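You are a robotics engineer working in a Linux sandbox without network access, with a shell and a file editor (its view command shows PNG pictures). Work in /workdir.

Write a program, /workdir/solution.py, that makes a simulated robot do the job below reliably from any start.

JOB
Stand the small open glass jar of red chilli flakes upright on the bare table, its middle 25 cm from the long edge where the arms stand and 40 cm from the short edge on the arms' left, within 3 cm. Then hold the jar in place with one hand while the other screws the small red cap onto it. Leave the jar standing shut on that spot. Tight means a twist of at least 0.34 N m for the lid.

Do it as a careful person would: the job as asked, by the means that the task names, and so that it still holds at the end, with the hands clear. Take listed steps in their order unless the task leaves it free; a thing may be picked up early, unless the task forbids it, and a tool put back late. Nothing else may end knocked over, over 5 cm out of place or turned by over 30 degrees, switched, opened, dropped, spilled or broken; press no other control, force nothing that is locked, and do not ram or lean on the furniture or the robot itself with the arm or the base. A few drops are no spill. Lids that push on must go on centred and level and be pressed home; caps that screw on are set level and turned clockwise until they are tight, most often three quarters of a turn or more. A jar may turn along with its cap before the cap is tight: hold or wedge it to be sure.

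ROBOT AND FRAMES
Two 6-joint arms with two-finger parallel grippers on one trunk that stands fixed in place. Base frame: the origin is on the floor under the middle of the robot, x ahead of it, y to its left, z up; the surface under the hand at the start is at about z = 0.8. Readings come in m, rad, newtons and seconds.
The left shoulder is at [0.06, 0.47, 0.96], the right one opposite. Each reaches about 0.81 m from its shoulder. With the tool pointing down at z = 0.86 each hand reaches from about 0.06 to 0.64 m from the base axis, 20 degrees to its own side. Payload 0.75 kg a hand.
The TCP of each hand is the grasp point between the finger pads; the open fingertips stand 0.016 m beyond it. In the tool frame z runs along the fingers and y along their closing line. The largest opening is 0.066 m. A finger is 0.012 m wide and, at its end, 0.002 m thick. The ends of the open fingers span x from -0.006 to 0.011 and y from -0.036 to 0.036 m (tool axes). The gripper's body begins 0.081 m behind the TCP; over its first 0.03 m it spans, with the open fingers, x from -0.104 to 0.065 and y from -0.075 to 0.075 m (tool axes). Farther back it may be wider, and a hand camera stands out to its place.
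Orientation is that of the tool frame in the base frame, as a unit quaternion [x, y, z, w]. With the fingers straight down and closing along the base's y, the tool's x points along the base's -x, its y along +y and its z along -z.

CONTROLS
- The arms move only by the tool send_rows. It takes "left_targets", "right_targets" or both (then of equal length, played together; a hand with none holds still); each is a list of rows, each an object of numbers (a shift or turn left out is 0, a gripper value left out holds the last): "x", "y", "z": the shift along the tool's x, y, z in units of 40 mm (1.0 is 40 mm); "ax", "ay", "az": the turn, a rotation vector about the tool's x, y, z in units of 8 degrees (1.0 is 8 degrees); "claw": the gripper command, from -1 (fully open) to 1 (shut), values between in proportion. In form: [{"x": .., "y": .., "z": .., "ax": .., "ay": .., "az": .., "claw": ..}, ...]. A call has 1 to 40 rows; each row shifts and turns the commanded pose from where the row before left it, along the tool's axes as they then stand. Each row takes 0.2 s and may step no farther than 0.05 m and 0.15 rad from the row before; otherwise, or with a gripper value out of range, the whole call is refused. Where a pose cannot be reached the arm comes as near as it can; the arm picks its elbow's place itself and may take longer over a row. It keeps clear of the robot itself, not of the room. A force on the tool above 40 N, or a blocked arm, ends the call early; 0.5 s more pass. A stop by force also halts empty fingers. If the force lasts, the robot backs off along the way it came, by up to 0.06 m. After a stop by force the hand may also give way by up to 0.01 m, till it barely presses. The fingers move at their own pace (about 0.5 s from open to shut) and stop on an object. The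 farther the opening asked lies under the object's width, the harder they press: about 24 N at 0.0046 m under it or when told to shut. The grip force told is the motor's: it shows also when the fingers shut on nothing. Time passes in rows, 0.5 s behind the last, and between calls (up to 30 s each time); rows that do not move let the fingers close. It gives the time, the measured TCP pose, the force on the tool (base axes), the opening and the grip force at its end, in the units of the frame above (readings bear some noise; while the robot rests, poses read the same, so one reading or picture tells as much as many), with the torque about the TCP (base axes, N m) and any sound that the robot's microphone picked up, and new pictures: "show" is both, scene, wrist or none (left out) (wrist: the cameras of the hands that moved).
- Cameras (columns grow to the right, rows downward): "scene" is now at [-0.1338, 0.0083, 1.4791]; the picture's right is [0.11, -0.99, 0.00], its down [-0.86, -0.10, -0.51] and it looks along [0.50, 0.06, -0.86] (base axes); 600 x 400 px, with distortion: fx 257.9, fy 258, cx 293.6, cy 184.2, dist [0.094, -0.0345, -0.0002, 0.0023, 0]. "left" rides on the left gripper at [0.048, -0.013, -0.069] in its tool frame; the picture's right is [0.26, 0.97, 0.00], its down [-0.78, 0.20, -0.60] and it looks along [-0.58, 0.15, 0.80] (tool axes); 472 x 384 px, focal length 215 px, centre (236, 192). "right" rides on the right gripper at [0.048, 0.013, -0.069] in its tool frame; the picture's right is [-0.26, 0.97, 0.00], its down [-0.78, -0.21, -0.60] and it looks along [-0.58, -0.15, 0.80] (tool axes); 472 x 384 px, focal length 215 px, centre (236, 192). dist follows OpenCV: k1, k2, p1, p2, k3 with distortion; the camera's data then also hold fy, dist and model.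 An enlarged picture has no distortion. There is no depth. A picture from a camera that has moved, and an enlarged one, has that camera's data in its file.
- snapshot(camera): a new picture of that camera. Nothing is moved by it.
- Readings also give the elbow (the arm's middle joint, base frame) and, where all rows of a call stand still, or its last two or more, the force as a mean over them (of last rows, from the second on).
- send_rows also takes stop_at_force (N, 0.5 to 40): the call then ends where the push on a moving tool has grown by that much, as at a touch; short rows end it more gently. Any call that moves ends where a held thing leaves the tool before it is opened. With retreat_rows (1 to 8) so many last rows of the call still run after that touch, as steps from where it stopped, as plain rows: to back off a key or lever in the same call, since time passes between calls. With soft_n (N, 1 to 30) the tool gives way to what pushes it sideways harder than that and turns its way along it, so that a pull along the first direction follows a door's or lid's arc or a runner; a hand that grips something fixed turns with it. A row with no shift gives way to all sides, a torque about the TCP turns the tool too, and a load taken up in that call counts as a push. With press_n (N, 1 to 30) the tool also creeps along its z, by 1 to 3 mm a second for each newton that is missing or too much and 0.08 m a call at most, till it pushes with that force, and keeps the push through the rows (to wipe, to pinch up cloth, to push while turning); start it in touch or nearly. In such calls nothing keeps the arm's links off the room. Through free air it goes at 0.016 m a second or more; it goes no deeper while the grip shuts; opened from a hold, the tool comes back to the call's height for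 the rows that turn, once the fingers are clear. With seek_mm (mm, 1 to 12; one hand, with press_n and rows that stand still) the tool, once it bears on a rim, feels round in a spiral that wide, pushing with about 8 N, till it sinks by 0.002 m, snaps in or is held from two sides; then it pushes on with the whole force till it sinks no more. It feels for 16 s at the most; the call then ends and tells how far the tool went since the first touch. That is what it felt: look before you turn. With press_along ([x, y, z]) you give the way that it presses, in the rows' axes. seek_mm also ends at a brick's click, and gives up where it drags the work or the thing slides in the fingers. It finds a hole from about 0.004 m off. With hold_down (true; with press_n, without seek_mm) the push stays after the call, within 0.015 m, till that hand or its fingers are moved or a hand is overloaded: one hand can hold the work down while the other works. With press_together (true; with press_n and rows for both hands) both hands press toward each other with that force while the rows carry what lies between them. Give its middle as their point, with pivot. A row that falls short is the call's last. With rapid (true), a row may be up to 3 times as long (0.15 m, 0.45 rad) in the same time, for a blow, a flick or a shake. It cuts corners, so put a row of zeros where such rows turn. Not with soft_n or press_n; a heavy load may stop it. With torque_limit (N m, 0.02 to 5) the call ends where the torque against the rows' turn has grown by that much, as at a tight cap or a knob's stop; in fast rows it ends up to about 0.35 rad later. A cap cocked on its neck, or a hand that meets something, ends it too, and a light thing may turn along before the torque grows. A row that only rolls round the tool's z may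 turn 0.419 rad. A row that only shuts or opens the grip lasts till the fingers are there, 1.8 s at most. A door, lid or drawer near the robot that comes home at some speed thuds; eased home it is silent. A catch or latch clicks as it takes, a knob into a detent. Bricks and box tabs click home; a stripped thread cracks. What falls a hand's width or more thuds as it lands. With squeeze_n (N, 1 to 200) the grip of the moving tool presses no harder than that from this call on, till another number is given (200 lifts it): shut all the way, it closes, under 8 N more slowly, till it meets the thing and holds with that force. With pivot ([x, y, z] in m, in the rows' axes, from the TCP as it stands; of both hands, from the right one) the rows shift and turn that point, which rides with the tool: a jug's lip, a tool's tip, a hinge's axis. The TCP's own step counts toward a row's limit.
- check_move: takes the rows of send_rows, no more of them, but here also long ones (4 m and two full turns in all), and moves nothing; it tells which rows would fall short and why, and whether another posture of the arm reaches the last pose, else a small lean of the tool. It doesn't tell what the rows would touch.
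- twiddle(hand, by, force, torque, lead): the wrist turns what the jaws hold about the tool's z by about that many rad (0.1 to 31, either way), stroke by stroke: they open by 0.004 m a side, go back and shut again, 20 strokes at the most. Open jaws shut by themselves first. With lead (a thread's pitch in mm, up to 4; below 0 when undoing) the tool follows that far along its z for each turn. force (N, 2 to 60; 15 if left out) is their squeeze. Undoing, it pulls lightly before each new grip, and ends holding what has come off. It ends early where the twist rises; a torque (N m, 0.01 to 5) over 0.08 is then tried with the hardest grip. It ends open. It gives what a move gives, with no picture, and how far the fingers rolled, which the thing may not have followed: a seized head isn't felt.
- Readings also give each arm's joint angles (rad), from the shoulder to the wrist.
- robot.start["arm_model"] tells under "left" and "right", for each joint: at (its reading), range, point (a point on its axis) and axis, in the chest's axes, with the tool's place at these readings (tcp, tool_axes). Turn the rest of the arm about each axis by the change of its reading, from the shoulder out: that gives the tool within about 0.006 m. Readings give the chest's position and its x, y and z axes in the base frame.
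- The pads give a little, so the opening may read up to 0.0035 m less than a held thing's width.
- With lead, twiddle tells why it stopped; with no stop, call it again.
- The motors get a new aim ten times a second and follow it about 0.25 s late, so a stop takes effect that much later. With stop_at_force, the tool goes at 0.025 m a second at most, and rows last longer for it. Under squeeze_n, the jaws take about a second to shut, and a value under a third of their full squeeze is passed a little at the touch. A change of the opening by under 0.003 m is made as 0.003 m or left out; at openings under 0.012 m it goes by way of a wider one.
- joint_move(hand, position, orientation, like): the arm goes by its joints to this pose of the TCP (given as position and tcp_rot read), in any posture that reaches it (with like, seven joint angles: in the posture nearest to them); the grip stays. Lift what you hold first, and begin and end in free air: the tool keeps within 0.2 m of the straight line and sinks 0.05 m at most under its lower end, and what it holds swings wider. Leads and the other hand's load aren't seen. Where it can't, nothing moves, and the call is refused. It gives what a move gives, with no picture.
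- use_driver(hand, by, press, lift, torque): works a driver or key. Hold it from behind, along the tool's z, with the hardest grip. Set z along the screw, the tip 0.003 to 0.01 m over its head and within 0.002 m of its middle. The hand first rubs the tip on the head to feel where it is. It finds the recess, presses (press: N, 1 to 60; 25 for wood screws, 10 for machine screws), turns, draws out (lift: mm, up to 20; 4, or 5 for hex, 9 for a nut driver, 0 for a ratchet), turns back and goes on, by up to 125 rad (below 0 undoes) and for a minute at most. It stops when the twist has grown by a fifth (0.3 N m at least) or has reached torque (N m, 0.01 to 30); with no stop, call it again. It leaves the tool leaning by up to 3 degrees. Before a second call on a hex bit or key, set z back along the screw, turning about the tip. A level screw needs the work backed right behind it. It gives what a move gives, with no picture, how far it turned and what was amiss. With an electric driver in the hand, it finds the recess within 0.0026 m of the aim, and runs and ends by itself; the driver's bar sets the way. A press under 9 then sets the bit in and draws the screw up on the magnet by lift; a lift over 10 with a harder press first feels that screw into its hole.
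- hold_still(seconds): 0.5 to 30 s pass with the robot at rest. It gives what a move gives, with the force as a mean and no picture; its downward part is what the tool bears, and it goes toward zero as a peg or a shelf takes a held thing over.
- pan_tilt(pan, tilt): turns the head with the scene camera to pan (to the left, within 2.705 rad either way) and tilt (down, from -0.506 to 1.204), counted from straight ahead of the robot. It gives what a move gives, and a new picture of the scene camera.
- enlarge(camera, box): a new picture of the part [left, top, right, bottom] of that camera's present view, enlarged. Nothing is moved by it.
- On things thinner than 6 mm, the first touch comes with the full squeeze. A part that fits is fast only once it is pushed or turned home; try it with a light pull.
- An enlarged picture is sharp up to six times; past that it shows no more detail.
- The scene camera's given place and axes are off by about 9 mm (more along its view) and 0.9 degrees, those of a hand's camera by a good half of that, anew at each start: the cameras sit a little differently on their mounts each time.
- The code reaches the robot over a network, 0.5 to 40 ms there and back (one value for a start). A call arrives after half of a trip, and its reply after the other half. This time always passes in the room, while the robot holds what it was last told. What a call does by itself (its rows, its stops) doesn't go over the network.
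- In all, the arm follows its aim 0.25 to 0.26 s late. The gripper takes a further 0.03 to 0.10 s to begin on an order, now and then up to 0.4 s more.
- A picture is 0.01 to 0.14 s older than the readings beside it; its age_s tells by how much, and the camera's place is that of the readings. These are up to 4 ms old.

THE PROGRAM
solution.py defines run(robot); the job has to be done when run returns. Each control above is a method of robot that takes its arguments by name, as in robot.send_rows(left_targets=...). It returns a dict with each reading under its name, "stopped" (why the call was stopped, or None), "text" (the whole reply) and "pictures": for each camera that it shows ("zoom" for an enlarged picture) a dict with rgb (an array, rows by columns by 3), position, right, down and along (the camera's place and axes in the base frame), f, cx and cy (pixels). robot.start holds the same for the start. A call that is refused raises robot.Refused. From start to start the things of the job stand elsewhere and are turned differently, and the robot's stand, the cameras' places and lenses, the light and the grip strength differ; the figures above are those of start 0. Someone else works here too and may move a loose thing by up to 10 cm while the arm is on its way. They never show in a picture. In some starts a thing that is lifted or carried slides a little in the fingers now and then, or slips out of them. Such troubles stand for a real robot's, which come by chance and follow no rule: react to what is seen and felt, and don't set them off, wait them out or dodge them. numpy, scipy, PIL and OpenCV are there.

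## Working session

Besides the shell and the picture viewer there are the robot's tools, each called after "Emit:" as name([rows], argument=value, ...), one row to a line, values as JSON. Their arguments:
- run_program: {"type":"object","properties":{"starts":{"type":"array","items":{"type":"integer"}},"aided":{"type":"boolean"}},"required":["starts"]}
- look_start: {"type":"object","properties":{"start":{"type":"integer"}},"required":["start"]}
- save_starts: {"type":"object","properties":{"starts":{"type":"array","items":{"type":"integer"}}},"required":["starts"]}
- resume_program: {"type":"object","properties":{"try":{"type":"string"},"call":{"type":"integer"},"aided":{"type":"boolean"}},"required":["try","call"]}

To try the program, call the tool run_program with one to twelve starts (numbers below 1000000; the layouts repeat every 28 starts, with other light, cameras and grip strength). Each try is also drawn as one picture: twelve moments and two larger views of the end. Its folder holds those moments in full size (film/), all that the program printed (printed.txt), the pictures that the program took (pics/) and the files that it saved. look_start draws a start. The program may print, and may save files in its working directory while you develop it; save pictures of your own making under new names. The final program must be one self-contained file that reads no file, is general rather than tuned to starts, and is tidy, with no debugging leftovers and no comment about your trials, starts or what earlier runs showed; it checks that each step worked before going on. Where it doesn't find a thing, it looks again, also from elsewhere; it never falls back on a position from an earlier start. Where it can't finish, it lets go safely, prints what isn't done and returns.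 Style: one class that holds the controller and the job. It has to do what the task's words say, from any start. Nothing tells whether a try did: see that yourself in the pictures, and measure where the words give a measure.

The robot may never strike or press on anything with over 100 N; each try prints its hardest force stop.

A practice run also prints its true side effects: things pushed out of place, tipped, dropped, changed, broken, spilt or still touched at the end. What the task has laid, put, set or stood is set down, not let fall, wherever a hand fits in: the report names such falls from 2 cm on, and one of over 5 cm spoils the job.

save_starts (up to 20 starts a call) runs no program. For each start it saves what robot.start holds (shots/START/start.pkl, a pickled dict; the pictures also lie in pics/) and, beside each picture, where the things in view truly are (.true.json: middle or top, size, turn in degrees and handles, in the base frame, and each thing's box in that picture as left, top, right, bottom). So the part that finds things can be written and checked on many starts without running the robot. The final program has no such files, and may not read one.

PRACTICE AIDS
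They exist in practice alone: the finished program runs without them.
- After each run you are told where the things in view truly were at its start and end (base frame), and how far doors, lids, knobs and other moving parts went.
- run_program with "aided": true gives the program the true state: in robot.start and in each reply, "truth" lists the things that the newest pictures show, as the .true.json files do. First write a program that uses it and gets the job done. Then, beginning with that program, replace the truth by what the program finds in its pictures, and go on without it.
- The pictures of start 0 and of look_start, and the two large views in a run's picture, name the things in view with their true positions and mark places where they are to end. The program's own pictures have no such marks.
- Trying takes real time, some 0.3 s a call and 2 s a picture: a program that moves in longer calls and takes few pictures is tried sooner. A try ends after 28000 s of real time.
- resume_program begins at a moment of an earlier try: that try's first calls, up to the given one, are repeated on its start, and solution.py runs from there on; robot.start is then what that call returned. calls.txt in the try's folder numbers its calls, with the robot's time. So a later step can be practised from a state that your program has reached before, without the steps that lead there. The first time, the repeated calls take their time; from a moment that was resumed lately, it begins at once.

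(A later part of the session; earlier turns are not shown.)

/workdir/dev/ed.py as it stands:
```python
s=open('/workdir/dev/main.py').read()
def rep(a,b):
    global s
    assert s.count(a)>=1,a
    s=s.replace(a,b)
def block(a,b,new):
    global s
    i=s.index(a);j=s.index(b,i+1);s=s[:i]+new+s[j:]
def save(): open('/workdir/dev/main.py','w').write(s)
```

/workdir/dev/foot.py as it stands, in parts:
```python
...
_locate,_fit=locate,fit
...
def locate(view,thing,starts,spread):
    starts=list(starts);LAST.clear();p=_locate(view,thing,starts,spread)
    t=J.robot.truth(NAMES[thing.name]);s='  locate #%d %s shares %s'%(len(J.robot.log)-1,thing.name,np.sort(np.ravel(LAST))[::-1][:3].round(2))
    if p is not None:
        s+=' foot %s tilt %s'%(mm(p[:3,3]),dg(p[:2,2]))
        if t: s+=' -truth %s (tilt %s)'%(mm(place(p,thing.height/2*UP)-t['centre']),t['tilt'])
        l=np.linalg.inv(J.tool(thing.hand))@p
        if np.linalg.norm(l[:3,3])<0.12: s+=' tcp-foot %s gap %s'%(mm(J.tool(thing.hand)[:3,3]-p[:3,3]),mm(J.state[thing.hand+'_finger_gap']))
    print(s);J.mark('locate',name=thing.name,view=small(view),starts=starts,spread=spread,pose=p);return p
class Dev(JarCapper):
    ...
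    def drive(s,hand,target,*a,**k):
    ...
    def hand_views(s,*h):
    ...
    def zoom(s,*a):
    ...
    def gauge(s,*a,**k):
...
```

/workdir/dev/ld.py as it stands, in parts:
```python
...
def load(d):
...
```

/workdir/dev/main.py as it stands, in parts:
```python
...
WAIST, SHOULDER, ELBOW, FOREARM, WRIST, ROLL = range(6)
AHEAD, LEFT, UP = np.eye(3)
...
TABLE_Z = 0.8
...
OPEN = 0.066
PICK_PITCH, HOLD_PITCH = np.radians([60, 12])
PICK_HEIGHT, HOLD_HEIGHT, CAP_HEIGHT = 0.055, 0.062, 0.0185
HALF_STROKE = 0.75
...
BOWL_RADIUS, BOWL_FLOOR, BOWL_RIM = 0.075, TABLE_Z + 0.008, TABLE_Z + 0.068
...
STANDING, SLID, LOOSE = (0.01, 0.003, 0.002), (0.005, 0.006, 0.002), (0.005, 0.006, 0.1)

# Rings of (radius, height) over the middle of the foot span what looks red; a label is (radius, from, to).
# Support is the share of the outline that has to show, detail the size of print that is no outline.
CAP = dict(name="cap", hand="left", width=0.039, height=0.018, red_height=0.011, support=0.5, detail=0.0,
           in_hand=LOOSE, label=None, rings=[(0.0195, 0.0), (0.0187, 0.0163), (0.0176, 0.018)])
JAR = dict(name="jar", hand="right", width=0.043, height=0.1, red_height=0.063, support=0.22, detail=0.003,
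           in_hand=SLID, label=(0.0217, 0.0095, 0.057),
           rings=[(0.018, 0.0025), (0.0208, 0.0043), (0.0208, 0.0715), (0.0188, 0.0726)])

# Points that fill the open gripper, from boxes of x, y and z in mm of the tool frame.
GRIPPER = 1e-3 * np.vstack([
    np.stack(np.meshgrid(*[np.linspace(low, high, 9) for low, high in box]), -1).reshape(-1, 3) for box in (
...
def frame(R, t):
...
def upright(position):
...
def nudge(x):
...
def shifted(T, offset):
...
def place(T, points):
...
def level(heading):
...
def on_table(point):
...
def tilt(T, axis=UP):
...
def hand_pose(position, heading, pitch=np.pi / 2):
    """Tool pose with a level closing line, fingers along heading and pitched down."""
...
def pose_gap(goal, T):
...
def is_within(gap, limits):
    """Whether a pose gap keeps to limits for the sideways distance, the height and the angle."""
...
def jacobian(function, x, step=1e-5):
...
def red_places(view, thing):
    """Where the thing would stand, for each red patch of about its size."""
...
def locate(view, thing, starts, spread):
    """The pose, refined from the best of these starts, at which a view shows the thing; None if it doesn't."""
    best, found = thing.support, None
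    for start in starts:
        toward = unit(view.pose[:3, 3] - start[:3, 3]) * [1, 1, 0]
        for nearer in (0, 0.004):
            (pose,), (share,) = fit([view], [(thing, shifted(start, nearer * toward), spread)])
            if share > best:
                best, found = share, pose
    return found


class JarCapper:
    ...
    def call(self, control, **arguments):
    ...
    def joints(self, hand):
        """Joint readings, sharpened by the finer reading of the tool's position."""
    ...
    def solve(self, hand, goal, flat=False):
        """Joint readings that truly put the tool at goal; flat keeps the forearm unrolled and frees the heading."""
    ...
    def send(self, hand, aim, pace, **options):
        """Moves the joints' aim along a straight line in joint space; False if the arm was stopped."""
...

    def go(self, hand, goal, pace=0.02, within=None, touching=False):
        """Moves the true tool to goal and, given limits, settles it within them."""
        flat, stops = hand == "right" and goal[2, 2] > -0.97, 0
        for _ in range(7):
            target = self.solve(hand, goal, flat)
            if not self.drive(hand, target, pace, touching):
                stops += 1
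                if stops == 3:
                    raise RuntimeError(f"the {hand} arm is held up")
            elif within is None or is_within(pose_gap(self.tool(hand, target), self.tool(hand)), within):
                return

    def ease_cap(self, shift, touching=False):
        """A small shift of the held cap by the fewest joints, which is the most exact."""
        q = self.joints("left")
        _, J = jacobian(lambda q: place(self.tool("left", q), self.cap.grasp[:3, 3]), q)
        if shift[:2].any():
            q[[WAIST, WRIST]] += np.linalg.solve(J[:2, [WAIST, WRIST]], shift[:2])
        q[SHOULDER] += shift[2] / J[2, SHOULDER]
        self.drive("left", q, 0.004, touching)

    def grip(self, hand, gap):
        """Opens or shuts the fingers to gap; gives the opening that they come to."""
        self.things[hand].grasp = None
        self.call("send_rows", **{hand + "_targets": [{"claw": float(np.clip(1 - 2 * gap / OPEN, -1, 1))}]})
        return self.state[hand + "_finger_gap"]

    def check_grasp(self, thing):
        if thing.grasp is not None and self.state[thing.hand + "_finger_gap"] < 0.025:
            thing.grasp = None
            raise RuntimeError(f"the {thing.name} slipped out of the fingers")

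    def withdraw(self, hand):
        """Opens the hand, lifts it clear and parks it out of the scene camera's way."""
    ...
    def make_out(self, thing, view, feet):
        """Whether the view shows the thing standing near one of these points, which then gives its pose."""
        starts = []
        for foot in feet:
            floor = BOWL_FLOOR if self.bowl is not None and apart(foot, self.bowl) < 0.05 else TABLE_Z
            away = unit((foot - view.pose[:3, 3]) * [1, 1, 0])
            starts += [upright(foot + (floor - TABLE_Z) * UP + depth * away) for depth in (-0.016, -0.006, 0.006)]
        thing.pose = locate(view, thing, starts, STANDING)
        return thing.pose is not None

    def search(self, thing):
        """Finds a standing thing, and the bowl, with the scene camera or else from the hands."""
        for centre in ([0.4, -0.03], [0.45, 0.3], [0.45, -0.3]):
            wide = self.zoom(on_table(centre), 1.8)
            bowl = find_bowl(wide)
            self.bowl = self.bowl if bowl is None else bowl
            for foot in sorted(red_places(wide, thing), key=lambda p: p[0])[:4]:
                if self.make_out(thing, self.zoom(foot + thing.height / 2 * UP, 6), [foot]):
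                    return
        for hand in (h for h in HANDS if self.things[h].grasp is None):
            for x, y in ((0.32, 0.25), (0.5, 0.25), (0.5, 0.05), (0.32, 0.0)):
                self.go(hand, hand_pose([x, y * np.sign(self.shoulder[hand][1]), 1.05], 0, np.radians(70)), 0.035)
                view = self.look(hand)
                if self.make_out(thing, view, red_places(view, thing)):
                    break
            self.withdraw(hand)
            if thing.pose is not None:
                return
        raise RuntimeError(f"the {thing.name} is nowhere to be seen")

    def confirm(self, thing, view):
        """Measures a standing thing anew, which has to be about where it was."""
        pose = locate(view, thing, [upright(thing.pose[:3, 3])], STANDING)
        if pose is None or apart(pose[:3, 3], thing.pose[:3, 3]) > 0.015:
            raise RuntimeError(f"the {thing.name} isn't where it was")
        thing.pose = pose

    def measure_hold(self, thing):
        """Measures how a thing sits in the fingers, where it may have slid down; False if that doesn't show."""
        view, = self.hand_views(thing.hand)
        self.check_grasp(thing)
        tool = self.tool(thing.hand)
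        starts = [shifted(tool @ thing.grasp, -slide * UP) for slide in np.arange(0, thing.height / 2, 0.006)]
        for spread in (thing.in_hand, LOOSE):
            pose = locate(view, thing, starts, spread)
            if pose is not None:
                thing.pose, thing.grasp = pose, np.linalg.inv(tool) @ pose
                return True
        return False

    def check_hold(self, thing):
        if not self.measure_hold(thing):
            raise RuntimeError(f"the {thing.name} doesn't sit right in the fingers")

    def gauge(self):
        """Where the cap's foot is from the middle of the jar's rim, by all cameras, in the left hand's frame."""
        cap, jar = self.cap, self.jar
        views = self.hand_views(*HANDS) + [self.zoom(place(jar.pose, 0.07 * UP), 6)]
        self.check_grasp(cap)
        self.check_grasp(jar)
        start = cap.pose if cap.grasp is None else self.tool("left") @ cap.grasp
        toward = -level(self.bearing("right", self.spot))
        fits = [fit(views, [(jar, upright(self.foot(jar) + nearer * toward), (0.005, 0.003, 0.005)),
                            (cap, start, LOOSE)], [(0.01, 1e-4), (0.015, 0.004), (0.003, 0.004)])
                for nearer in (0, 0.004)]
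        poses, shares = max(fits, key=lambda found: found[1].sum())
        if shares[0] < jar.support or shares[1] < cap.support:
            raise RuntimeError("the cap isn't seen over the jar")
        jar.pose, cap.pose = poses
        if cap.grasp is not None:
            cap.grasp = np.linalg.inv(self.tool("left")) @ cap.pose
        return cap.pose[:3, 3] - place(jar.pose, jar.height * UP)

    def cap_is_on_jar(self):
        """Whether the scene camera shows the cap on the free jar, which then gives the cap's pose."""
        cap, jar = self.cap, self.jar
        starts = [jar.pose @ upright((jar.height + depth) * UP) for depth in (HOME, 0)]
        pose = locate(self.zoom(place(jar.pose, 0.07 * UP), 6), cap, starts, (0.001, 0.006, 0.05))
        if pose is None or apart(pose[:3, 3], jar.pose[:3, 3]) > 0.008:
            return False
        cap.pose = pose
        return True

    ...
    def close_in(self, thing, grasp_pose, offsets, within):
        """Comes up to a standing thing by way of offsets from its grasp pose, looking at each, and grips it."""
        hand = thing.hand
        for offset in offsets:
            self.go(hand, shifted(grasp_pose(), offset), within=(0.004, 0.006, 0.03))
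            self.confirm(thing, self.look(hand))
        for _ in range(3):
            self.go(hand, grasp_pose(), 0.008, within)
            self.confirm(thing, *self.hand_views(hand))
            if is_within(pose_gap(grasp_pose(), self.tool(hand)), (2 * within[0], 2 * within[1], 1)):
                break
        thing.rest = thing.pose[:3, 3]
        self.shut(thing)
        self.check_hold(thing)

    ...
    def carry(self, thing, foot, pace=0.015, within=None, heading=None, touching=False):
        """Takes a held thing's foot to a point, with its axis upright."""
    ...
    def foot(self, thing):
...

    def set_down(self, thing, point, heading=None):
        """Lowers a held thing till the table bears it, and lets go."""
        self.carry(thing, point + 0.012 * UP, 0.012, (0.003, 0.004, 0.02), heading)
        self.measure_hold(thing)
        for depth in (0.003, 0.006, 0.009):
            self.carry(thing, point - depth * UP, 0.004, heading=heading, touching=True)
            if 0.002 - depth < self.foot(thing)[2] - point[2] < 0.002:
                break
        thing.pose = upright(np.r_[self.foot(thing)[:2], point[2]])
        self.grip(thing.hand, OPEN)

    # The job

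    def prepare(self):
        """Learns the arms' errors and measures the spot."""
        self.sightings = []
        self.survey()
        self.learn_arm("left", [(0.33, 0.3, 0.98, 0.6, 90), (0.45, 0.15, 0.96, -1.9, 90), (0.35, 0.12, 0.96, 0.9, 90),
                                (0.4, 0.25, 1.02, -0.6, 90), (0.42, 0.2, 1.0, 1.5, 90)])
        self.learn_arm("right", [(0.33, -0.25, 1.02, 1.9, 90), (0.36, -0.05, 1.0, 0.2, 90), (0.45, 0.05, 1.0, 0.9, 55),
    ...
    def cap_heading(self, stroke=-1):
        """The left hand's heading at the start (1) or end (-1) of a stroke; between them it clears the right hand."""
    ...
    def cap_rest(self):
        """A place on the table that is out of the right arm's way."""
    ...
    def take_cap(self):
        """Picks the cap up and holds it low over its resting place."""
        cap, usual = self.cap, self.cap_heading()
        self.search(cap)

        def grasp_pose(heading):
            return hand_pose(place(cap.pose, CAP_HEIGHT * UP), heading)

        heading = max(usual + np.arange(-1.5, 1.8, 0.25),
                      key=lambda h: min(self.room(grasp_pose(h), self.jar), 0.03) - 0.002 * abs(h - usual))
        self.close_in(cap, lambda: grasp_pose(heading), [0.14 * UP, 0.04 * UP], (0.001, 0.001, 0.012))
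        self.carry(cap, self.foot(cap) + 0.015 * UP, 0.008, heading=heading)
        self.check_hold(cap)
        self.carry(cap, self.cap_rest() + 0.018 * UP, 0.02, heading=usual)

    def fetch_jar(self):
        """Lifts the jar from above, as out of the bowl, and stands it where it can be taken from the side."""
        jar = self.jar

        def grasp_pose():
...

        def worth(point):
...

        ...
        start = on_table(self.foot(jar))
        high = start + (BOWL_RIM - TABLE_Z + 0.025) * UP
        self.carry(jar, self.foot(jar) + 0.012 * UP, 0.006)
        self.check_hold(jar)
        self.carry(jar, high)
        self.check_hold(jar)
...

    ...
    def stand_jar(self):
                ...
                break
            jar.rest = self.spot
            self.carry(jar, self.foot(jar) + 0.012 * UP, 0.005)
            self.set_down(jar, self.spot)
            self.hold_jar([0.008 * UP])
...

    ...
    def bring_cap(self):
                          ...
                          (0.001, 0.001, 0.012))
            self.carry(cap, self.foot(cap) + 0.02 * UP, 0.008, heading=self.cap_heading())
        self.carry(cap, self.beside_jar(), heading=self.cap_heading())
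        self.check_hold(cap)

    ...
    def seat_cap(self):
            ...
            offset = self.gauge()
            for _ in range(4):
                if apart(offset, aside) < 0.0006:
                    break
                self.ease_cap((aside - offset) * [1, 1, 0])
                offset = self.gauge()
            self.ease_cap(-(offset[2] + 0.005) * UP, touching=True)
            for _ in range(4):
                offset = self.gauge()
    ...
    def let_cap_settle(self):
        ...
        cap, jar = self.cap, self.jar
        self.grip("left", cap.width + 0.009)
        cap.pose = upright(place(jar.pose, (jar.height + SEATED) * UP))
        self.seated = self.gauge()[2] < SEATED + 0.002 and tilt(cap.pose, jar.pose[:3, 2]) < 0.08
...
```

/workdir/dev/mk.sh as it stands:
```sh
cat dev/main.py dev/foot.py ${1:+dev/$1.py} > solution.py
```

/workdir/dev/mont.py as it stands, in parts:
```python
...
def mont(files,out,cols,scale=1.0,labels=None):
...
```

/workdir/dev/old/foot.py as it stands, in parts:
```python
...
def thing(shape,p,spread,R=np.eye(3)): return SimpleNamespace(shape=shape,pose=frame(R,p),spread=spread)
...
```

```bash
cd /workdir; for s in 2; do echo START $s; cut -c1-200 runs/021_start$s/out.txt | sed -n '/== screw_cap/,$p' | grep -v '== ' | sed 's/l send at//; s/gap 37.//; s/  */ /g'| head -100; done
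```

```text
START 2
 drive #174 [470.1 121.6 903.8] miss [ 0.4 -0.2 1.8] 0.3 F [-0.5, -0.3, 3.1] tw -0.04 rMz -0.01 gap 48.2 el 0.91 t 209.9
 gauge #176 off [ 0. -0.7 -12.6] tilts [ 0.1 -0.1] [ 0.4 -1. ] [0.54 0.56] free | truth [ -1. -1. -11.] 1 1 yaw -71.0 -90.0
 drive #177 [472.3 119.4 909.5] miss [-1.1 1.9 -2.2] 0.6 F [19.4, -18.5, 1.8] tw -0.03 rMz 0.01 gap 48.2 el 0.97 t 212.8
 drive #178 [472. 119.8 908.9] miss [-0.7 1.5 -1.6] 0.4 F [17.9, -15.1, 0.2] tw 0.02 rMz -0.01 gap 48.2 el 0.98 t 213.6
 drive #179 [470.8 121.4 905.8] miss [ 0.5 -0.2 1.5] 0.1 F [21.6, -18.8, 1.3] tw 0.01 rMz -0.02 gap 48.2 el 0.99 t 214.3
 gauge #181 off [ 0.4 -0.7 -12.3] tilts [ 0.1 -0.1] [-1.4 -0.4] [0.55 0.6 ] free | truth [ -1. -1. -11.] 1 1 yaw -71.0 -90.0
 drive #183 [470.5 122. 906.1] miss [-0.4 0.6 -2.2] 0.6 F [-11.8, 9.9, 5.2] tw 0.01 rMz -0.02 8 el 0.99 t 217.7
 drive #184 [470.6 122.4 905.9] miss [-0.2 -0.2 -2. ] 0.4 F [-2.9, 3.1, 8.1] tw 0.10 rMz -0.10 8 el 0.99 t 218.8
 drive #185 [470.7 122.4 905.8] miss [-0.3 0.1 -2.1] 0.4 F [-13.8, 9.7, 4.2] tw 0.12 rMz -0.12 8 el 0.99 t 220.0
 drive #186 [470.6 122.4 905.5] miss [-0.1 0.1 -1.8] 0.4 F [-2.4, 1.6, 9.5] tw 0.12 rMz -0.13 8 el 0.99 t 221.1
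 drive #187 [470.7 122.4 905.5] miss [-0.2 0.1 -2.2] 0.4 F [-5.3, 4.7, 6.8] tw 0.08 rMz -0.13 8 el 0.99 t 222.3
 drive #188 [470.7 122.4 905.5] miss [-0.2 0.1 -2.1] 0.2 F [-11.9, 9.3, 4.1] tw 0.10 rMz -0.14 8 el 0.99 t 223.4
 drive #189 [470.7 122.5 905.4] miss [-0.2 0.1 -2.1] 0.4 F [-2.9, 3.6, 8.0] tw 0.08 rMz -0.11 8 el 0.99 t 224.2
 drive #191 [470.4 122.8 897.6] miss [-0.3 0.2 2.1] 0.2 F [1.1, -0.3, 2.8] tw -0.03 rMz 0.04 gap 47.9 el 0.99 t 228.2
 gauge #193 off [ 0.2 -0.2 -13.3] tilts [ 0.1 -0. ] [-0.5 -1.7] [0.57 0.68] free | truth [ 0. 0. -12.] 0 0 yaw -70.0 -175.0
 drive #194 [468.8 121.2 903.9] miss [1.9 0.5 2.2] 0.6 F [-0.9, 1.9, -8.1] tw -0.08 rMz 0.03 gap 47.9 el 0.99 t 231.6
 drive #195 [470.9 120.8 909.1] miss [-0.2 0.8 -2.9] 0.5 F [11.8, -12.6, -1.6] tw 0.05 rMz -0.02 gap 47.9 el 0.99 t 232.5
 drive #196 [471.7 122.4 901.2] miss [-1. -0.7 4.9] 0.2 F [-7.6, 6.5, 1.9] tw 0.03 rMz 0.04 gap 47.9 el 0.99 t 234.5
 drive #197 [468.8 121.9 904.1] miss [ 1.8 -0.3 2.1] 0.6 F [3.7, -2.9, -6.4] tw -0.04 rMz 0.01 gap 47.9 el 0.99 t 236.4
 drive #198 [471.1 121.4 908.8] miss [-0.4 0.2 -2.7] 0.3 F [15.0, -12.9, -1.6] tw -0.03 rMz 0.00 gap 47.9 el 0.99 t 237.4
 drive #199 [471.4 122.7 903.7] miss [-0.8 -1. 2.5] 0.4 F [-11.4, 9.7, -0.5] tw 0.05 rMz -0.02 gap 47.9 el 0.99 t 239.3
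 drive #200 [470.7 121.7 905.9] miss [-0.1 -0.1 0.2] 0.3 F [16.8, -13.2, -2.0] tw -0.02 rMz 0.01 gap 47.9 el 0.99 t 241.5
 gauge #202 off [ 0.1 -0.1 -12.8] tilts [ 0.1 -0. ] [-0.8 -0.2] [0.58 0.57] free | truth [ 0. 0. -12.] 0 0 yaw -70.0 -175.0
 drive #204 [470.6 121.9 907.8] miss [-0.2 0.1 -2.3] 0.3 F [-3.1, 4.5, 5.2] tw 0.04 rMz -0.07 8 el 0.99 t 244.7
 drive #205 [470.5 121.8 907.6] miss [-0.1 0.1 -2. ] 0.2 F [-5.2, 5.5, 3.2] tw 0.07 rMz -0.06 8 el 0.99 t 245.9
 drive #206 [470.5 121.9 907.4] miss [-0.1 0.1 -2. ] 0.2 F [-2.4, 3.5, 4.9] tw 0.05 rMz -0.04 8 el 0.99 t 247.0
 drive #207 [470.5 121.8 907.4] miss [-0.1 0.2 -2.1] 0.2 F [-13.6, 13.0, -0.5] tw 0.08 rMz -0.07 8 el 0.99 t 248.2
 drive #208 [470.5 121.8 907.2] miss [-0.2 0.1 -2. ] 0.2 F [-15.6, 14.1, 0.4] tw 0.11 rMz -0.04 8 el 0.99 t 249.3
 drive #209 [470.5 121.9 907. ] miss [-0.2 0. -2. ] 0.4 F [-5.9, 5.7, 3.8] tw 0.10 rMz -0.01 8 el 0.99 t 250.5
 drive #211 [469.6 120.9 903.7] miss [ 0.4 -0.1 3. ] 0.3 F [-7.3, 7.0, -0.3] tw -0.04 rMz 0.02 gap 47.9 el 0.99 t 254.6
 gauge #213 off [ 0.3 -0.4 -14.2] tilts [0.1 0. ] [-1.5 -0. ] [0.58 0.6 ] free | truth [ 0. 0. -13.] 0 0 yaw -70.0 100.0
 drive #215 [470.4 121.5 903.8] miss [-0.2 0.2 -2.2] 0.2 F [-12.8, 13.3, 0.5] tw 0.08 rMz 0.04 2 el 0.99 t 258.4
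 drive #216 [470.4 121.5 903.6] miss [-0.2 0.2 -1.9] 0.2 F [-3.5, 3.8, 4.4] tw 0.09 rMz -0.03 2 el 0.99 t 259.5
 drive #217 [470.5 121.4 903.3] miss [-0.2 0.2 -1.9] 0.3 F [5.9, -4.6, 9.0] tw 0.13 rMz -0.03 2 el 0.99 t 260.6
 drive #218 [470.4 121.4 903.2] miss [-0.1 0.1 -2. ] 0.3 F [-0.3, 2.4, 6.3] tw 0.12 rMz -0.04 2 el 0.99 t 261.8
 drive #219 [470.4 121.4 903. ] miss [-0.2 0.1 -2. ] 0.3 F [-2.2, 1.4, 7.5] tw 0.10 rMz 0.03 2 el 0.99 t 262.9
 drive #220 [470.6 121.5 902.8] miss [-0.4 0. -1.9] 0.3 F [7.5, -5.8, 13.2] tw 0.07 rMz 0.07 2 el 0.99 t 264.1
 drive #222 [469.5 121.1 898.5] miss [ 0.3 -0.1 2. ] 0.3 F [-8.2, 7.8, 0.3] tw -0.04 rMz 0.00 gap 48.2 el 0.99 t 268.2
 gauge #224 off [ 2.5 -2. -16. ] tilts [ 0. -0.] [-1. -0.6] [0.58 0.64] free | truth [ 0. 0. -14.] 0 0 yaw -71.0 15.0
 drive #225 [470.3 121.3 905.2] miss [ 0.4 0.3 -0.9] 0.5 F [12.9, -12.1, -2.8] tw -0.03 rMz 0.02 gap 48.2 el 0.99 t 271.3
 gauge #227 off [ 0.6 -0.2 -15.1] tilts [ 0.1 -0. ] [-0.6 -0.3] [0.56 0.6 ] free | truth [ 0. 0. -14.] 0 0 yaw -71.0 15.0
 drive #229 [470.9 121.3 905.8] miss [-0.3 0.2 -2.3] 1.6 F [10.6, -10.4, 11.9] tw 0.42 rMz -0.35 8 el 0.99 t 274.5
 drive #230 [471. 121.4 905.6] miss [-0.3 0.1 -2. ] 1.8 F [-0.8, -1.2, 5.9] tw 0.52 rMz -0.35 8 el 0.99 t 275.3
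 drive #231 [471.1 121.1 905.6] miss [-0.2 0.4 -2.1] 2.0 F [-16.8, 12.1, 0.9] tw 0.55 rMz -0.39 8 el 0.99 t 276.0
 gauge #233 off [ 0. -0.2 -15.2] tilts [ 0.1 -0. ] [1.4 0.5] [0.57 0.62] held | truth [ 0. 0. -14.] 0 0 yaw -71.0 -3.0
 drive #235 [474.2 120.1 949.4] miss [-2.5 2.1 -4.4] 0.8 F [-1.1, -0.1, -8.8] tw 0.06 rMz -0.03 gap 65.8 el 0.86 t 280.3
 drive #236 [ 434.7 154.1 1005.5] miss [-1.3 0.4 -5.5] 0.6 F [17.5, -14.2, 3.5] tw -0.01 rMz -0.02 gap 65.8 el 1.08 t 281.6
 drive #237 [ 327.5 444.7 1142.1] miss [ 2.5 -3. -2.1] 1.1 F [12.1, -2.3, 7.4] tw 0.02 rMz -0.04 gap 65.8 el 1.58 t 285.6
 drive #239 r send at [469.3 123.3 945.7] miss [-1.7 1.1 -0.7] 0.4 F [14.2, 19.7, -7.0] rMz 0.02 gap 65.8 el 1.24 t 289.5
 drive #240 r send at [ 440.1 84. 1002. ] miss [-0.8 -0.8 -2. ] 0.6 F [12.9, 17.2, -3.5] rMz 0.07 gap 65.8 el 1.49 t 290.8
 drive #241 r join at [ 326.4 -442.6 1146.3] miss [ 3.6 0.8 -6.3] 1.8 F [13.5, 1.2, 8.3] rMz 0.02 gap 65.8 el 1.58 t 293.9
 locate #243 jar shares [0.74 0.74 0.74] foot [469.8 121.7 800.7] tilt [0. 0.] -truth [ 6.9 -2.3 0.7] (tilt 0)
 locate #244 cap shares [1. 1. 1.] foot [469.9 121.6 885.7] tilt [0.6 0.2] -truth [ 7. -2.3 -0.3] (tilt 0)
The jar stands shut on its spot.
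```

```bash
cd /workdir/dev; cat > tr.py <<'E'
import pickle,sys,numpy as np
L=pickle.load(open(f'/workdir/runs/{sys.argv[1]}/log.pkl','rb'));a,b=int(sys.argv[2]),int(sys.argv[3])
for i,(n,k,o) in enumerate(L):
    if a<=i<=b:
        t={x['name']:x for x in o.get('truth') or []}
        print(i,n[:5],o.get('time'),'R',o.get('right_position'),o.get('right_finger_gap'),'L',o.get('left_position'),o.get('left_finger_gap'),*[(m[:3],t[m]['centre'],t[m]['tilt'],t[m]['yaw']) for m in('spice jar','lid') if m in t])
E
python3 tr.py 021_start1 72 89; python3 tr.py 021_start5 56 72;python3 tr.py 021_start5 82 92; python3 - <<'E'
from ld import *
ims=[]
for d,cs in (('021_start1',(72,81)),('021_start5',(71,91))):
    j=load(d)
    for c in cs:
        m=[m for m in j.marks if m['call']==c][0];ims.append(m['view'].rgb[...,::-1].astype(np.uint8))
mont(ims,'o.png',2,1)
E
```

```text
72 send_ 114.6 R [0.4075, 0.0874, 0.8618] 0.041 L [0.4, 0.3594, 0.8343] 0.0373 ('spi', [0.384, 0.108, 0.85], 0, -79.0) ('lid', [0.399, 0.36, 0.827], 1, -91.0)
73 send_ 117.3 R [0.4074, 0.0862, 0.8683] 0.041 L [0.4002, 0.3597, 0.8345] 0.0373 ('spi', [0.384, 0.106, 0.856], 0, -78.0) ('lid', [0.399, 0.36, 0.828], 1, -91.0)
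74 send_ 119.3 R [0.4779, 0.1099, 0.882] 0.0411 L [0.4002, 0.3597, 0.8346] 0.0373 ('spi', [0.454, 0.132, 0.852], 9, -79.0) ('lid', [0.399, 0.36, 0.828], 1, -91.0)
75 send_ 120.0 R [0.479, 0.1102, 0.8818] 0.0411 L [0.4002, 0.3597, 0.8347] 0.0373 ('spi', [0.455, 0.132, 0.852], 10, -80.0) ('lid', [0.399, 0.36, 0.828], 1, -91.0)
76 send_ 120.7 R [0.4796, 0.1109, 0.8818] 0.0411 L [0.4002, 0.3597, 0.8347] 0.0373 ('spi', [0.456, 0.132, 0.852], 11, -80.0) ('lid', [0.399, 0.36, 0.828], 1, -91.0)
77 send_ 121.7 R [0.4797, 0.1112, 0.8817] 0.041 L [0.4003, 0.3597, 0.8348] 0.0373 ('spi', [0.456, 0.132, 0.852], 11, -79.0) ('lid', [0.399, 0.36, 0.828], 1, -91.0)
78 send_ 122.4 R [0.48, 0.1109, 0.8817] 0.041 L [0.4003, 0.3597, 0.8348] 0.0373 ('spi', [0.456, 0.132, 0.852], 11, -80.0) ('lid', [0.399, 0.36, 0.828], 1, -91.0)
79 send_ 123.1 R [0.4804, 0.1106, 0.8817] 0.0411 L [0.4003, 0.3597, 0.8349] 0.0373 ('spi', [0.456, 0.132, 0.852], 11, -80.0) ('lid', [0.399, 0.36, 0.828], 1, -91.0)
80 send_ 123.8 R [0.48, 0.1104, 0.8817] 0.0411 L [0.4003, 0.3596, 0.8349] 0.0373 ('spi', [0.456, 0.132, 0.852], 11, -80.0) ('lid', [0.399, 0.36, 0.828], 1, -91.0)
81 send_ 124.6 R [0.4799, 0.1103, 0.8817] 0.0411 L [0.4003, 0.3596, 0.8349] 0.0373 ('spi', [0.456, 0.132, 0.852], 11, -80.0) ('lid', [0.399, 0.36, 0.828], 1, -91.0)
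82 send_ 126.3 R [0.4788, 0.107, 0.8813] 0.0411 L [0.4004, 0.3596, 0.835] 0.0373 ('spi', [0.455, 0.129, 0.852], 9, -79.0) ('lid', [0.399, 0.36, 0.828], 0, -91.0)
83 send_ 127.1 R [0.4791, 0.1065, 0.8813] 0.0411 L [0.4003, 0.3594, 0.8352] 0.0373 ('spi', [0.455, 0.129, 0.852], 9, -79.0) ('lid', [0.399, 0.36, 0.828], 0, -91.0)
84 send_ 127.8 R [0.4795, 0.1059, 0.8812] 0.0411 L [0.4003, 0.3594, 0.8352] 0.0373 ('spi', [0.455, 0.129, 0.852], 9, -79.0) ('lid', [0.399, 0.36, 0.828], 0, -91.0)
85 send_ 128.7 R [0.4857, 0.0903, 0.844] 0.066 L [0.4003, 0.3594, 0.8352] 0.0373 ('spi', [0.477, 0.113, 0.849], 38, -87.0) ('lid', [0.399, 0.36, 0.828], 0, -91.0)
86 send_ 129.9 R [0.4818, 0.1117, 0.8604] 0.066 L [0.4003, 0.3594, 0.8353] 0.0373 ('spi', [0.508, 0.164, 0.824], 91, -64.0) ('lid', [0.399, 0.36, 0.828], 0, -91.0)
87 send_ 130.8 R [0.4772, 0.1104, 0.8603] 0.066 L [0.4003, 0.3594, 0.8353] 0.0373 ('spi', [0.505, 0.171, 0.822], 90, -64.0) ('lid', [0.399, 0.36, 0.828], 0, -91.0)
88 send_ 131.7 R [0.4796, 0.1157, 0.8738] 0.066 L [0.4004, 0.3594, 0.8354] 0.0373 ('spi', [0.505, 0.171, 0.822], 90, -64.0) ('lid', [0.399, 0.36, 0.828], 0, -91.0)
89 send_ 132.5 R [0.4796, 0.116, 0.8747] 0.066 L [0.4004, 0.3594, 0.8354] 0.0373 ('spi', [0.505, 0.171, 0.822], 90, -64.0) ('lid', [0.399, 0.36, 0.828], 0, -91.0)
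56 send_ 87.1 R [0.3928, -0.1755, 0.8595] 0.0659 L [0.4008, 0.3671, 0.8422] 0.0371 ('spi', [0.39, -0.174, 0.858], 0, -90.0) ('lid', [0.402, 0.367, 0.831], 1, -90.0)
57 send_ 88.0 R [0.3928, -0.174, 0.8598] 0.0659 L [0.4009, 0.367, 0.8423] 0.0371 ('spi', [0.39, -0.174, 0.858], 0, -90.0) ('lid', [0.402, 0.368, 0.831], 1, -90.0)
58 send_ 88.7 R [0.3904, -0.1777, 0.8599] 0.0659 L [0.4009, 0.367, 0.8423] 0.0371 ('spi', [0.39, -0.174, 0.858], 0, -90.0) ('lid', [0.402, 0.368, 0.831], 1, -90.0)
59 send_ 89.5 R [0.3905, -0.1778, 0.8604] 0.0659 L [0.4009, 0.367, 0.8424] 0.0371 ('spi', [0.39, -0.174, 0.858], 0, -90.0) ('lid', [0.402, 0.368, 0.831], 1, -90.0)
60 send_ 90.4 R [0.3937, -0.1761, 0.8631] 0.0659 L [0.4009, 0.367, 0.8425] 0.0371 ('spi', [0.39, -0.174, 0.858], 0, -90.0) ('lid', [0.402, 0.368, 0.831], 1, -90.0)
61 send_ 91.1 R [0.3921, -0.179, 0.8584] 0.0659 L [0.4009, 0.3671, 0.8426] 0.0371 ('spi', [0.39, -0.174, 0.858], 0, -90.0) ('lid', [0.402, 0.368, 0.831], 1, -90.0)
62 send_ 91.8 R [0.3922, -0.1791, 0.8582] 0.0659 L [0.4009, 0.3671, 0.8426] 0.0371 ('spi', [0.39, -0.174, 0.858], 0, -90.0) ('lid', [0.402, 0.368, 0.831], 1, -90.0)
63 send_ 93.3 R [0.3923, -0.1791, 0.8582] 0.0414 L [0.401, 0.3671, 0.8428] 0.0371 ('spi', [0.391, -0.175, 0.858], 0, -90.0) ('lid', [0.402, 0.368, 0.831], 1, -90.0)
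64 send_ 94.0 R [0.3924, -0.1791, 0.8582] 0.0414 L [0.401, 0.3671, 0.8428] 0.0371 ('spi', [0.391, -0.175, 0.858], 0, -90.0) ('lid', [0.402, 0.368, 0.831], 1, -90.0)
65 send_ 96.2 R [0.3922, -0.1793, 0.8697] 0.0416 L [0.4012, 0.3674, 0.8432] 0.0371 ('spi', [0.389, -0.176, 0.858], 0, -93.0) ('lid', [0.403, 0.368, 0.832], 1, -90.0)
66 send_ 96.9 R [0.3924, -0.1791, 0.8705] 0.041 L [0.4012, 0.3675, 0.8433] 0.0371 ('spi', [0.39, -0.176, 0.858], 0, -93.0) ('lid', [0.403, 0.368, 0.832], 1, -90.0)
67 send_ 99.3 R [0.394, -0.1796, 0.9525] 0.041 L [0.4013, 0.3675, 0.8435] 0.0371 ('spi', [0.391, -0.176, 0.935], 1, -93.0) ('lid', [0.403, 0.368, 0.832], 1, -90.0)
68 send_ 100.0 R [0.394, -0.1797, 0.9529] 0.041 L [0.4013, 0.3675, 0.8436] 0.0371 ('spi', [0.391, -0.176, 0.935], 1, -93.0) ('lid', [0.403, 0.368, 0.832], 1, -90.0)
69 send_ 103.2 R [0.3933, -0.0566, 0.9585] 0.041 L [0.4014, 0.3676, 0.8436] 0.0371 ('spi', [0.389, -0.052, 0.941], 1, -83.0) ('lid', [0.403, 0.368, 0.832], 1, -90.0)
70 send_ 106.5 R [0.3935, 0.084, 0.8772] 0.041 L [0.4015, 0.3676, 0.8439] 0.0371 ('spi', [0.388, 0.089, 0.859], 1, -75.0) ('lid', [0.403, 0.368, 0.833], 2, -90.0)
71 send_ 107.2 R [0.3933, 0.0843, 0.8771] 0.041 L [0.4015, 0.3676, 0.844] 0.0371 ('spi', [0.388, 0.089, 0.859], 1, -75.0) ('lid', [0.403, 0.368, 0.833], 2, -90.0)
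72 send_ 109.4 R [0.3929, 0.0847, 0.868] 0.041 L [0.4016, 0.3676, 0.8441] 0.0371 ('spi', [0.388, 0.09, 0.85], 1, -75.0) ('lid', [0.403, 0.368, 0.833], 2, -90.0)
82 send_ 121.1 R [0.391, 0.0936, 0.8505] 0.041 L [0.4019, 0.3674, 0.845] 0.0371 ('spi', [0.387, 0.091, 0.85], 0, -74.0) ('lid', [0.403, 0.368, 0.834], 2, -90.0)
83 send_ 123.9 R [0.3896, 0.0915, 0.8545] 0.041 L [0.402, 0.3674, 0.8452] 0.0371 ('spi', [0.386, 0.089, 0.854], 1, -74.0) ('lid', [0.403, 0.368, 0.834], 2, -90.0)
84 send_ 126.0 R [0.4641, 0.1361, 0.8717] 0.035 L [0.402, 0.3673, 0.8453] 0.0371 ('spi', [0.45, 0.121, 0.849], 38, -73.0) ('lid', [0.403, 0.368, 0.834], 2, -90.0)
85 send_ 126.8 R [0.4647, 0.137, 0.8713] 0.0349 L [0.402, 0.3674, 0.8453] 0.0371 ('spi', [0.451, 0.122, 0.849], 39, -73.0) ('lid', [0.403, 0.368, 0.834], 2, -90.0)
86 send_ 127.5 R [0.465, 0.1371, 0.8713] 0.0349 L [0.402, 0.3673, 0.8453] 0.0371 ('spi', [0.451, 0.122, 0.849], 39, -73.0) ('lid', [0.403, 0.368, 0.834], 2, -90.0)
87 send_ 128.2 R [0.4649, 0.1369, 0.8714] 0.0349 L [0.402, 0.3674, 0.8454] 0.0371 ('spi', [0.451, 0.122, 0.849], 39, -73.0) ('lid', [0.403, 0.368, 0.834], 2, -90.0)
88 send_ 128.9 R [0.4657, 0.1365, 0.8712] 0.0349 L [0.402, 0.3673, 0.8454] 0.0371 ('spi', [0.452, 0.121, 0.849], 40, -73.0) ('lid', [0.403, 0.368, 0.834], 2, -90.0)
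89 send_ 129.6 R [0.4657, 0.1364, 0.8712] 0.0349 L [0.4021, 0.3674, 0.8454] 0.0371 ('spi', [0.452, 0.121, 0.849], 40, -73.0) ('lid', [0.403, 0.368, 0.834], 2, -90.0)
90 send_ 130.3 R [0.4646, 0.1358, 0.8713] 0.0349 L [0.4018, 0.3675, 0.8455] 0.0371 ('spi', [0.451, 0.12, 0.849], 40, -73.0) ('lid', [0.403, 0.368, 0.834], 2, -90.0)
91 send_ 131.1 R [0.4645, 0.1357, 0.8713] 0.0349 L [0.4018, 0.3675, 0.8455] 0.0371 ('spi', [0.451, 0.12, 0.849], 40, -73.0) ('lid', [0.403, 0.368, 0.834], 2, -90.0)
92 send_ 134.0 R [0.468, 0.1392, 0.8694] 0.0349 L [0.4018, 0.3675, 0.8456] 0.0371 ('spi', [0.453, 0.123, 0.848], 44, -71.0) ('lid', [0.403, 0.368, 0.834], 2, -90.0)
```

View /workdir/dev/o.png

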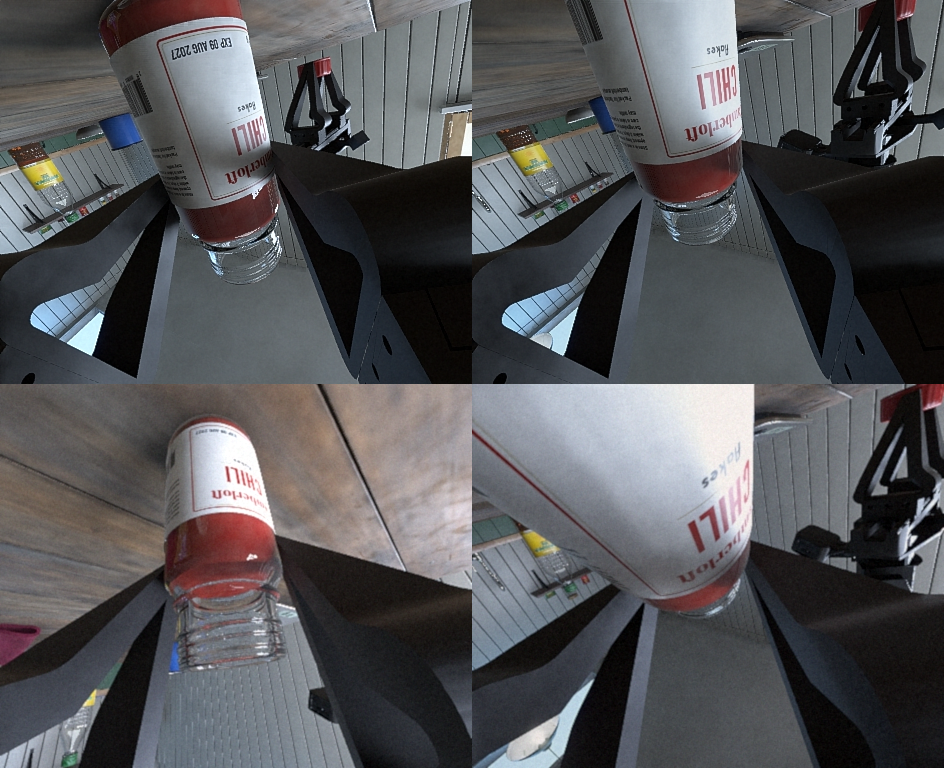

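```bash
cd /workdir/dev; python3 - <<'E'
exec(open('ed.py').read())
rep("= 0.055, 0.062, 0.0185","= 0.05, 0.062, 0.0185")
block('# Rings of','# Points that fill','''# Rings of (radius, height) over the middle of the foot span what looks red; a label is (radius, from, to).
# Support is the share of the outline that has to show, detail the size of print that is no outline,
# and hover the height at which a carried thing stays off the table though it slides in the fingers.
CAP = dict(name="cap", hand="left", width=0.039, height=0.018, red_height=0.011, support=0.5, detail=0.0,
           hover=0.018, in_hand=LOOSE, label=None, rings=[(0.0195, 0.0), (0.0187, 0.0163), (0.0176, 0.018)])
JAR = dict(name="jar", hand="right", width=0.043, height=0.1, red_height=0.063, support=0.22, detail=0.003,
           hover=0.038, in_hand=SLID, label=(0.0217, 0.0095, 0.057),
           rings=[(0.018, 0.0025), (0.0208, 0.0043), (0.0208, 0.0715), (0.0188, 0.0726)])

''')
block('    def go(','    def check_grasp','''    def go(self, hand, goal, pace=0.02, within=None, touching=False):
        """Moves the true tool to goal and, given limits, settles it within them."""
        flat, stops = hand == "right" and goal[2, 2] > -0.97, 0
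        for _ in range(5):
            target = self.solve(hand, goal, flat)
            if not self.drive(hand, target, pace, touching):
                stops += 1
                if stops == 3:
                    raise RuntimeError(f"the {hand} arm is held up")
            elif within is None or is_within(pose_gap(self.tool(hand, target), self.tool(hand)), within):
                return

    def ease(self, shift, touching=False):
        """A small shift of the left fingertips by the fewest joints, which is the most exact."""
        q = self.joints("left")
        _, J = jacobian(lambda q: place(self.tool("left", q), CAP_HEIGHT * UP), q)
        if shift[:2].any():
            q[[WAIST, WRIST]] += np.linalg.solve(J[:2, [WAIST, WRIST]], shift[:2])
        q[SHOULDER] += shift[2] / J[2, SHOULDER]
        self.drive("left", q, 0.004, touching)

    def grip(self, hand, gap):
        """Opens or shuts the fingers to gap, letting the arm go slack before they leave hold of something."""
        if self.things[hand].grasp is not None:
            self.things[hand].grasp = None
            self.send(hand, self.joints(hand) + self.lag[hand].mean(0), 0.01)
        self.call("send_rows", **{hand + "_targets": [{"claw": float(np.clip(1 - 2 * gap / OPEN, -1, 1))}]})
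        return self.state[hand + "_finger_gap"]

''')
s=s.replace("self.ease_cap(","self.ease(")
rep('''        thing.pose = locate(view, thing, starts, STANDING)
        return thing.pose is not None
''','''        pose, _ = locate(view, thing, starts, STANDING)
        thing.pose = thing.pose if pose is None else pose
        return pose is not None
''')
rep('''                if self.make_out(thing, view, red_places(view, thing)):
                    break
            self.withdraw(hand)
            if thing.pose is not None:
                return
''','''                if self.make_out(thing, view, red_places(view, thing)):
                    self.withdraw(hand)
                    return
            self.withdraw(hand)
''')
rep('''    """The pose, refined from the best of these starts, at which a view shows the thing; None if it doesn't."""''','''    """The pose, refined from the best of these starts, at which a view shows the thing, or None; and its share."""''')
rep('''                best, found = share, pose
    return found
''','''                best, found = share, pose
    return found, best
''')
rep("        pose = locate(view, thing, [upright(thing","        pose, _ = locate(view, thing, [upright(thing")
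rep("        pose = locate(self.zoom(place(jar.pose, 0.07","        pose, _ = locate(self.zoom(place(jar.pose, 0.07")
block('    def measure_hold(','    def check_hold','''    def measure_hold(self, thing):
        """Measures how a thing sits in the fingers, where it may have slid or swung; False if that doesn't show."""
        view, = self.hand_views(thing.hand)
        self.check_grasp(thing)
        tool = self.tool(thing.hand)
        slid = [shifted(tool @ thing.grasp, -slide * UP) for slide in np.arange(0, thing.height / 3, 0.005)]
        pose, share = locate(view, thing, slid, thing.in_hand)
        if share < 1.8 * thing.support:
            swings = [tool @ nudge([0, angle, 0, 0, 0, 0]) @ np.linalg.inv(tool) for angle in (-0.4, -0.2, 0, 0.2, 0.4)]
            swung, better = locate(view, thing, [swing @ T for swing in swings for T in slid[::2]], LOOSE)
            pose = swung if pose is None or better > share + 0.1 else pose
        if pose is not None:
            thing.pose, thing.grasp = pose, np.linalg.inv(tool) @ pose
        return pose is not None

''')
block('    def set_down(','    # The job','''    def lift(self, thing, heading=None):
        """Raises a thing that has just been gripped, and grips it anew if it slides in the fingers."""
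        wanted = np.linalg.inv(thing.grasp)
        for last in (False, False, True):
            self.carry(thing, on_table(self.foot(thing)) + (thing.rest[2] - TABLE_Z + thing.hover) * UP, 0.008,
                       (0.01, 0.006, 0.1), heading)
            self.check_hold(thing)
            if last or np.linalg.inv(thing.grasp)[2, 3] - wanted[2, 3] < thing.hover / 4:
                return
            self.set_down(thing, thing.rest, heading)
            hand = frame(wanted[:3, :3], wanted[:3, 3])
            self.close_in(thing, lambda: shifted(hand, thing.pose[:3, 3]), [], (0.0015, 0.002, 0.015))

    def set_down(self, thing, point, heading=None):
        """Lowers a held thing till the table bears it, and lets go once it is seen to stand level."""
        for _ in range(3):
            self.carry(thing, point + thing.hover * UP, 0.012, (0.003, 0.008, 0.03), heading)
            self.measure_hold(thing)
            for depth in (0.002, 0.006, 0.01):
                self.carry(thing, point - depth * UP, 0.006, heading=heading, touching=True)
                if 0.002 - depth < self.foot(thing)[2] - point[2] < 0.002:
                    break
            if not self.measure_hold(thing) or tilt(thing.pose) < 0.12 and self.foot(thing)[2] < point[2] + 0.006:
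                break
        thing.pose = upright(np.r_[self.foot(thing)[:2], point[2]])
        self.grip(thing.hand, OPEN)

''')
# a lift without regrip for now
block('    def lift(','    def set_down(','''    def lift(self, thing, heading=None):
        """Raises a gripped thing straight up and checks that it came along."""
        self.carry(thing, np.r_[self.foot(thing)[:2], thing.rest[2] + thing.hover], 0.008, (0.01, 0.006, 0.1), heading)
        self.check_hold(thing)

''')
rep('''        self.carry(cap, self.foot(cap) + 0.015 * UP, 0.008, heading=heading)
        self.check_hold(cap)
        self.carry(cap, self.cap_rest() + 0.018 * UP, 0.02, heading=usual)''','''        self.lift(cap, heading)
        self.carry(cap, self.cap_rest() + cap.hover * UP, 0.02, heading=usual)''')
rep("self.cap_rest() + 0.018 * UP","self.cap_rest() + cap.hover * UP")
rep('''        high = start + (BOWL_RIM - TABLE_Z + 0.025) * UP
        self.carry(jar, self.foot(jar) + 0.012 * UP, 0.006)
        self.check_hold(jar)
''','''        high = start + (BOWL_RIM - TABLE_Z + 0.03) * UP
        self.lift(jar)
''')
rep('''            jar.rest = self.spot
            self.carry(jar, self.foot(jar) + 0.012 * UP, 0.005)
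''','''            self.lift(jar)
            jar.rest = self.spot
''')
rep('''            self.carry(cap, self.foot(cap) + 0.02 * UP, 0.008, heading=self.cap_heading())
''','''            self.lift(cap, self.cap_heading())
''')
rep('''        for _ in range(3):
            self.gauge()
            goal = hand_pose(place(cap.pose, CAP_HEIGHT * UP), heading)
            if is_within(pose_gap(goal, self.tool("left")), (0.002, 0.003, 0.04)):
                break
            self.go("left", goal, 0.004, (0.0012, 0.002, 0.015))
''','''        for _ in range(4):
            self.gauge()
            gap = place(cap.pose, CAP_HEIGHT * UP) - self.tool("left")[:3, 3]
            if is_within(gap, (0.0015, 0.003, 0)):
                break
            self.ease(gap)
''')
rep('''        self.grip("left", cap.width + 0.009)
        q, R =''','''        if cap.grasp is not None:
            self.grip("left", cap.width + 0.009)
        q, R =''')
save()
f=open('foot.py').read()
f=f.replace("p=_locate(view,thing,starts,spread)","p,best=_locate(view,thing,starts,spread)").replace("pose=p);return p","pose=p);return p,best")
open('foot.py','w').write(f)
E
cat > summ.py <<'E'
import sys,glob,pickle,re,numpy as np
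for d in sorted(glob.glob('/workdir/runs/%s_*'%sys.argv[1]),key=lambda d:int(d.split('start')[1])):
    try: S=pickle.load(open(d+'/state.pkl','rb'))
    except Exception: print(d,'no state');continue
    T=open(d+'/out.txt').read();L=pickle.load(open(d+'/log.pkl','rb'))
    tr=lambda o:{x['name']:x for x in o.get('truth') or []}
    last={};first={};ev=[];prev={}
    for i,(n,k,o) in enumerate(L):
        t=tr(o);last.update(t)
        for a in t: first.setdefault(a,t[a])
        for name,h in(('spice jar','right'),('lid','left')):
            if name in t and h+'_position' in o:
                g=o[h+'_finger_gap'];dz=o[h+'_position'][2]-t[name]['centre'][2];c=np.array(t[name]['centre'])
                p=prev.get(name)
                if p and p[0]<0.045 and g<0.045 and abs(dz-p[1])>0.004: ev.append('#%d %s slid %.0f(z%.0f,t%d)'%(i,name[-3:],1e3*(dz-p[1]),1e3*c[2]-800,t[name]['tilt']))
                if p and p[0]>0.06 and g>0.06 and np.linalg.norm(c-p[2])>0.008: ev.append('#%d %s moved %.0f(t%d)'%(i,name[-3:],1e3*np.linalg.norm(c-p[2]),t[name]['tilt']))
                prev[name]=(g,dz,c)
    s='%s t%.0f'%(d.split('start')[1],[o['time'] for n,k,o in L if 'time' in o][-1])
    if 'lid' in first and 'spice jar' in last:
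        g=np.array(first['lid']['centre'])[:2]+[0.11,0.06];e=np.array(last['spice jar']['centre'])
        s+=' off %s goalerr %s lidz %.0f'%(((e[:2]-g)*1e3).round(),((S['goal'][:2]-g)*1e3).round() if S['goal'] is not None else None,1e3*(last['lid']['centre'][2]-e[2]))
        if 'cereal bowl' in last: s+=' bowl %.0f'%(1e3*np.linalg.norm(np.array(last['cereal bowl']['centre'])-first['cereal bowl']['centre']))
    sc=T.split('== screw_cap')
    tw=re.findall(r'tw (\S+) rMz (\S+) gap 3',sc[-1]) if len(sc)>1 else []
    seat=T.split('== seat_cap')[-1].split('== screw_cap')[0] if '== seat_cap' in T else ''
    print(s,'gauges',seat.count('gauge #'),'settles',seat.count('let_cap'),'strokes',sc[-1].count('regrip_cap') if len(sc)>1 else 0,'tw',[a for a,b in tw[-5:]],'setdowns',T.count('== set_down'),*ev,*re.findall(r'Setback.*|Not done.*|!#.{0,90}|Traceback',T),sep=' ')
E
python3 summ.py 021; cd ..; sh dev/mk.sh
```

```text
1 t159 off [45. 41.] goalerr [ 1. -7.] lidz 10 bowl 0 gauges 0 settles 0 strokes 0 tw [] setdowns 2 #74 jar slid 18(z52,t9) #86 jar moved 65(t91) Setback: the jar isn't where it was. Setback: the jar is nowhere to be seen. Traceback
2 t294 off [ 3. -6.] goalerr [ 9. -6.] lidz 45 bowl 0 gauges 24 settles 1 strokes 4 tw ['0.10', '0.07', '0.42', '0.52', '0.55'] setdowns 2
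4 t263 off [-14.  10.] goalerr [2. 4.] lidz 45 bowl 0 gauges 9 settles 1 strokes 4 tw ['0.08', '0.31', '0.42', '0.45', '0.51'] setdowns 2
5 t167 off [17. 10.] goalerr [3. 6.] lidz 2 bowl 0 gauges 0 settles 0 strokes 0 tw [] setdowns 2 #65 jar slid 12(z58,t0) #67 jar slid 5(z135,t1) #84 jar slid 22(z49,t38) Setback: the jar isn't where it was. Setback: the jar is nowhere to be seen. Traceback
```

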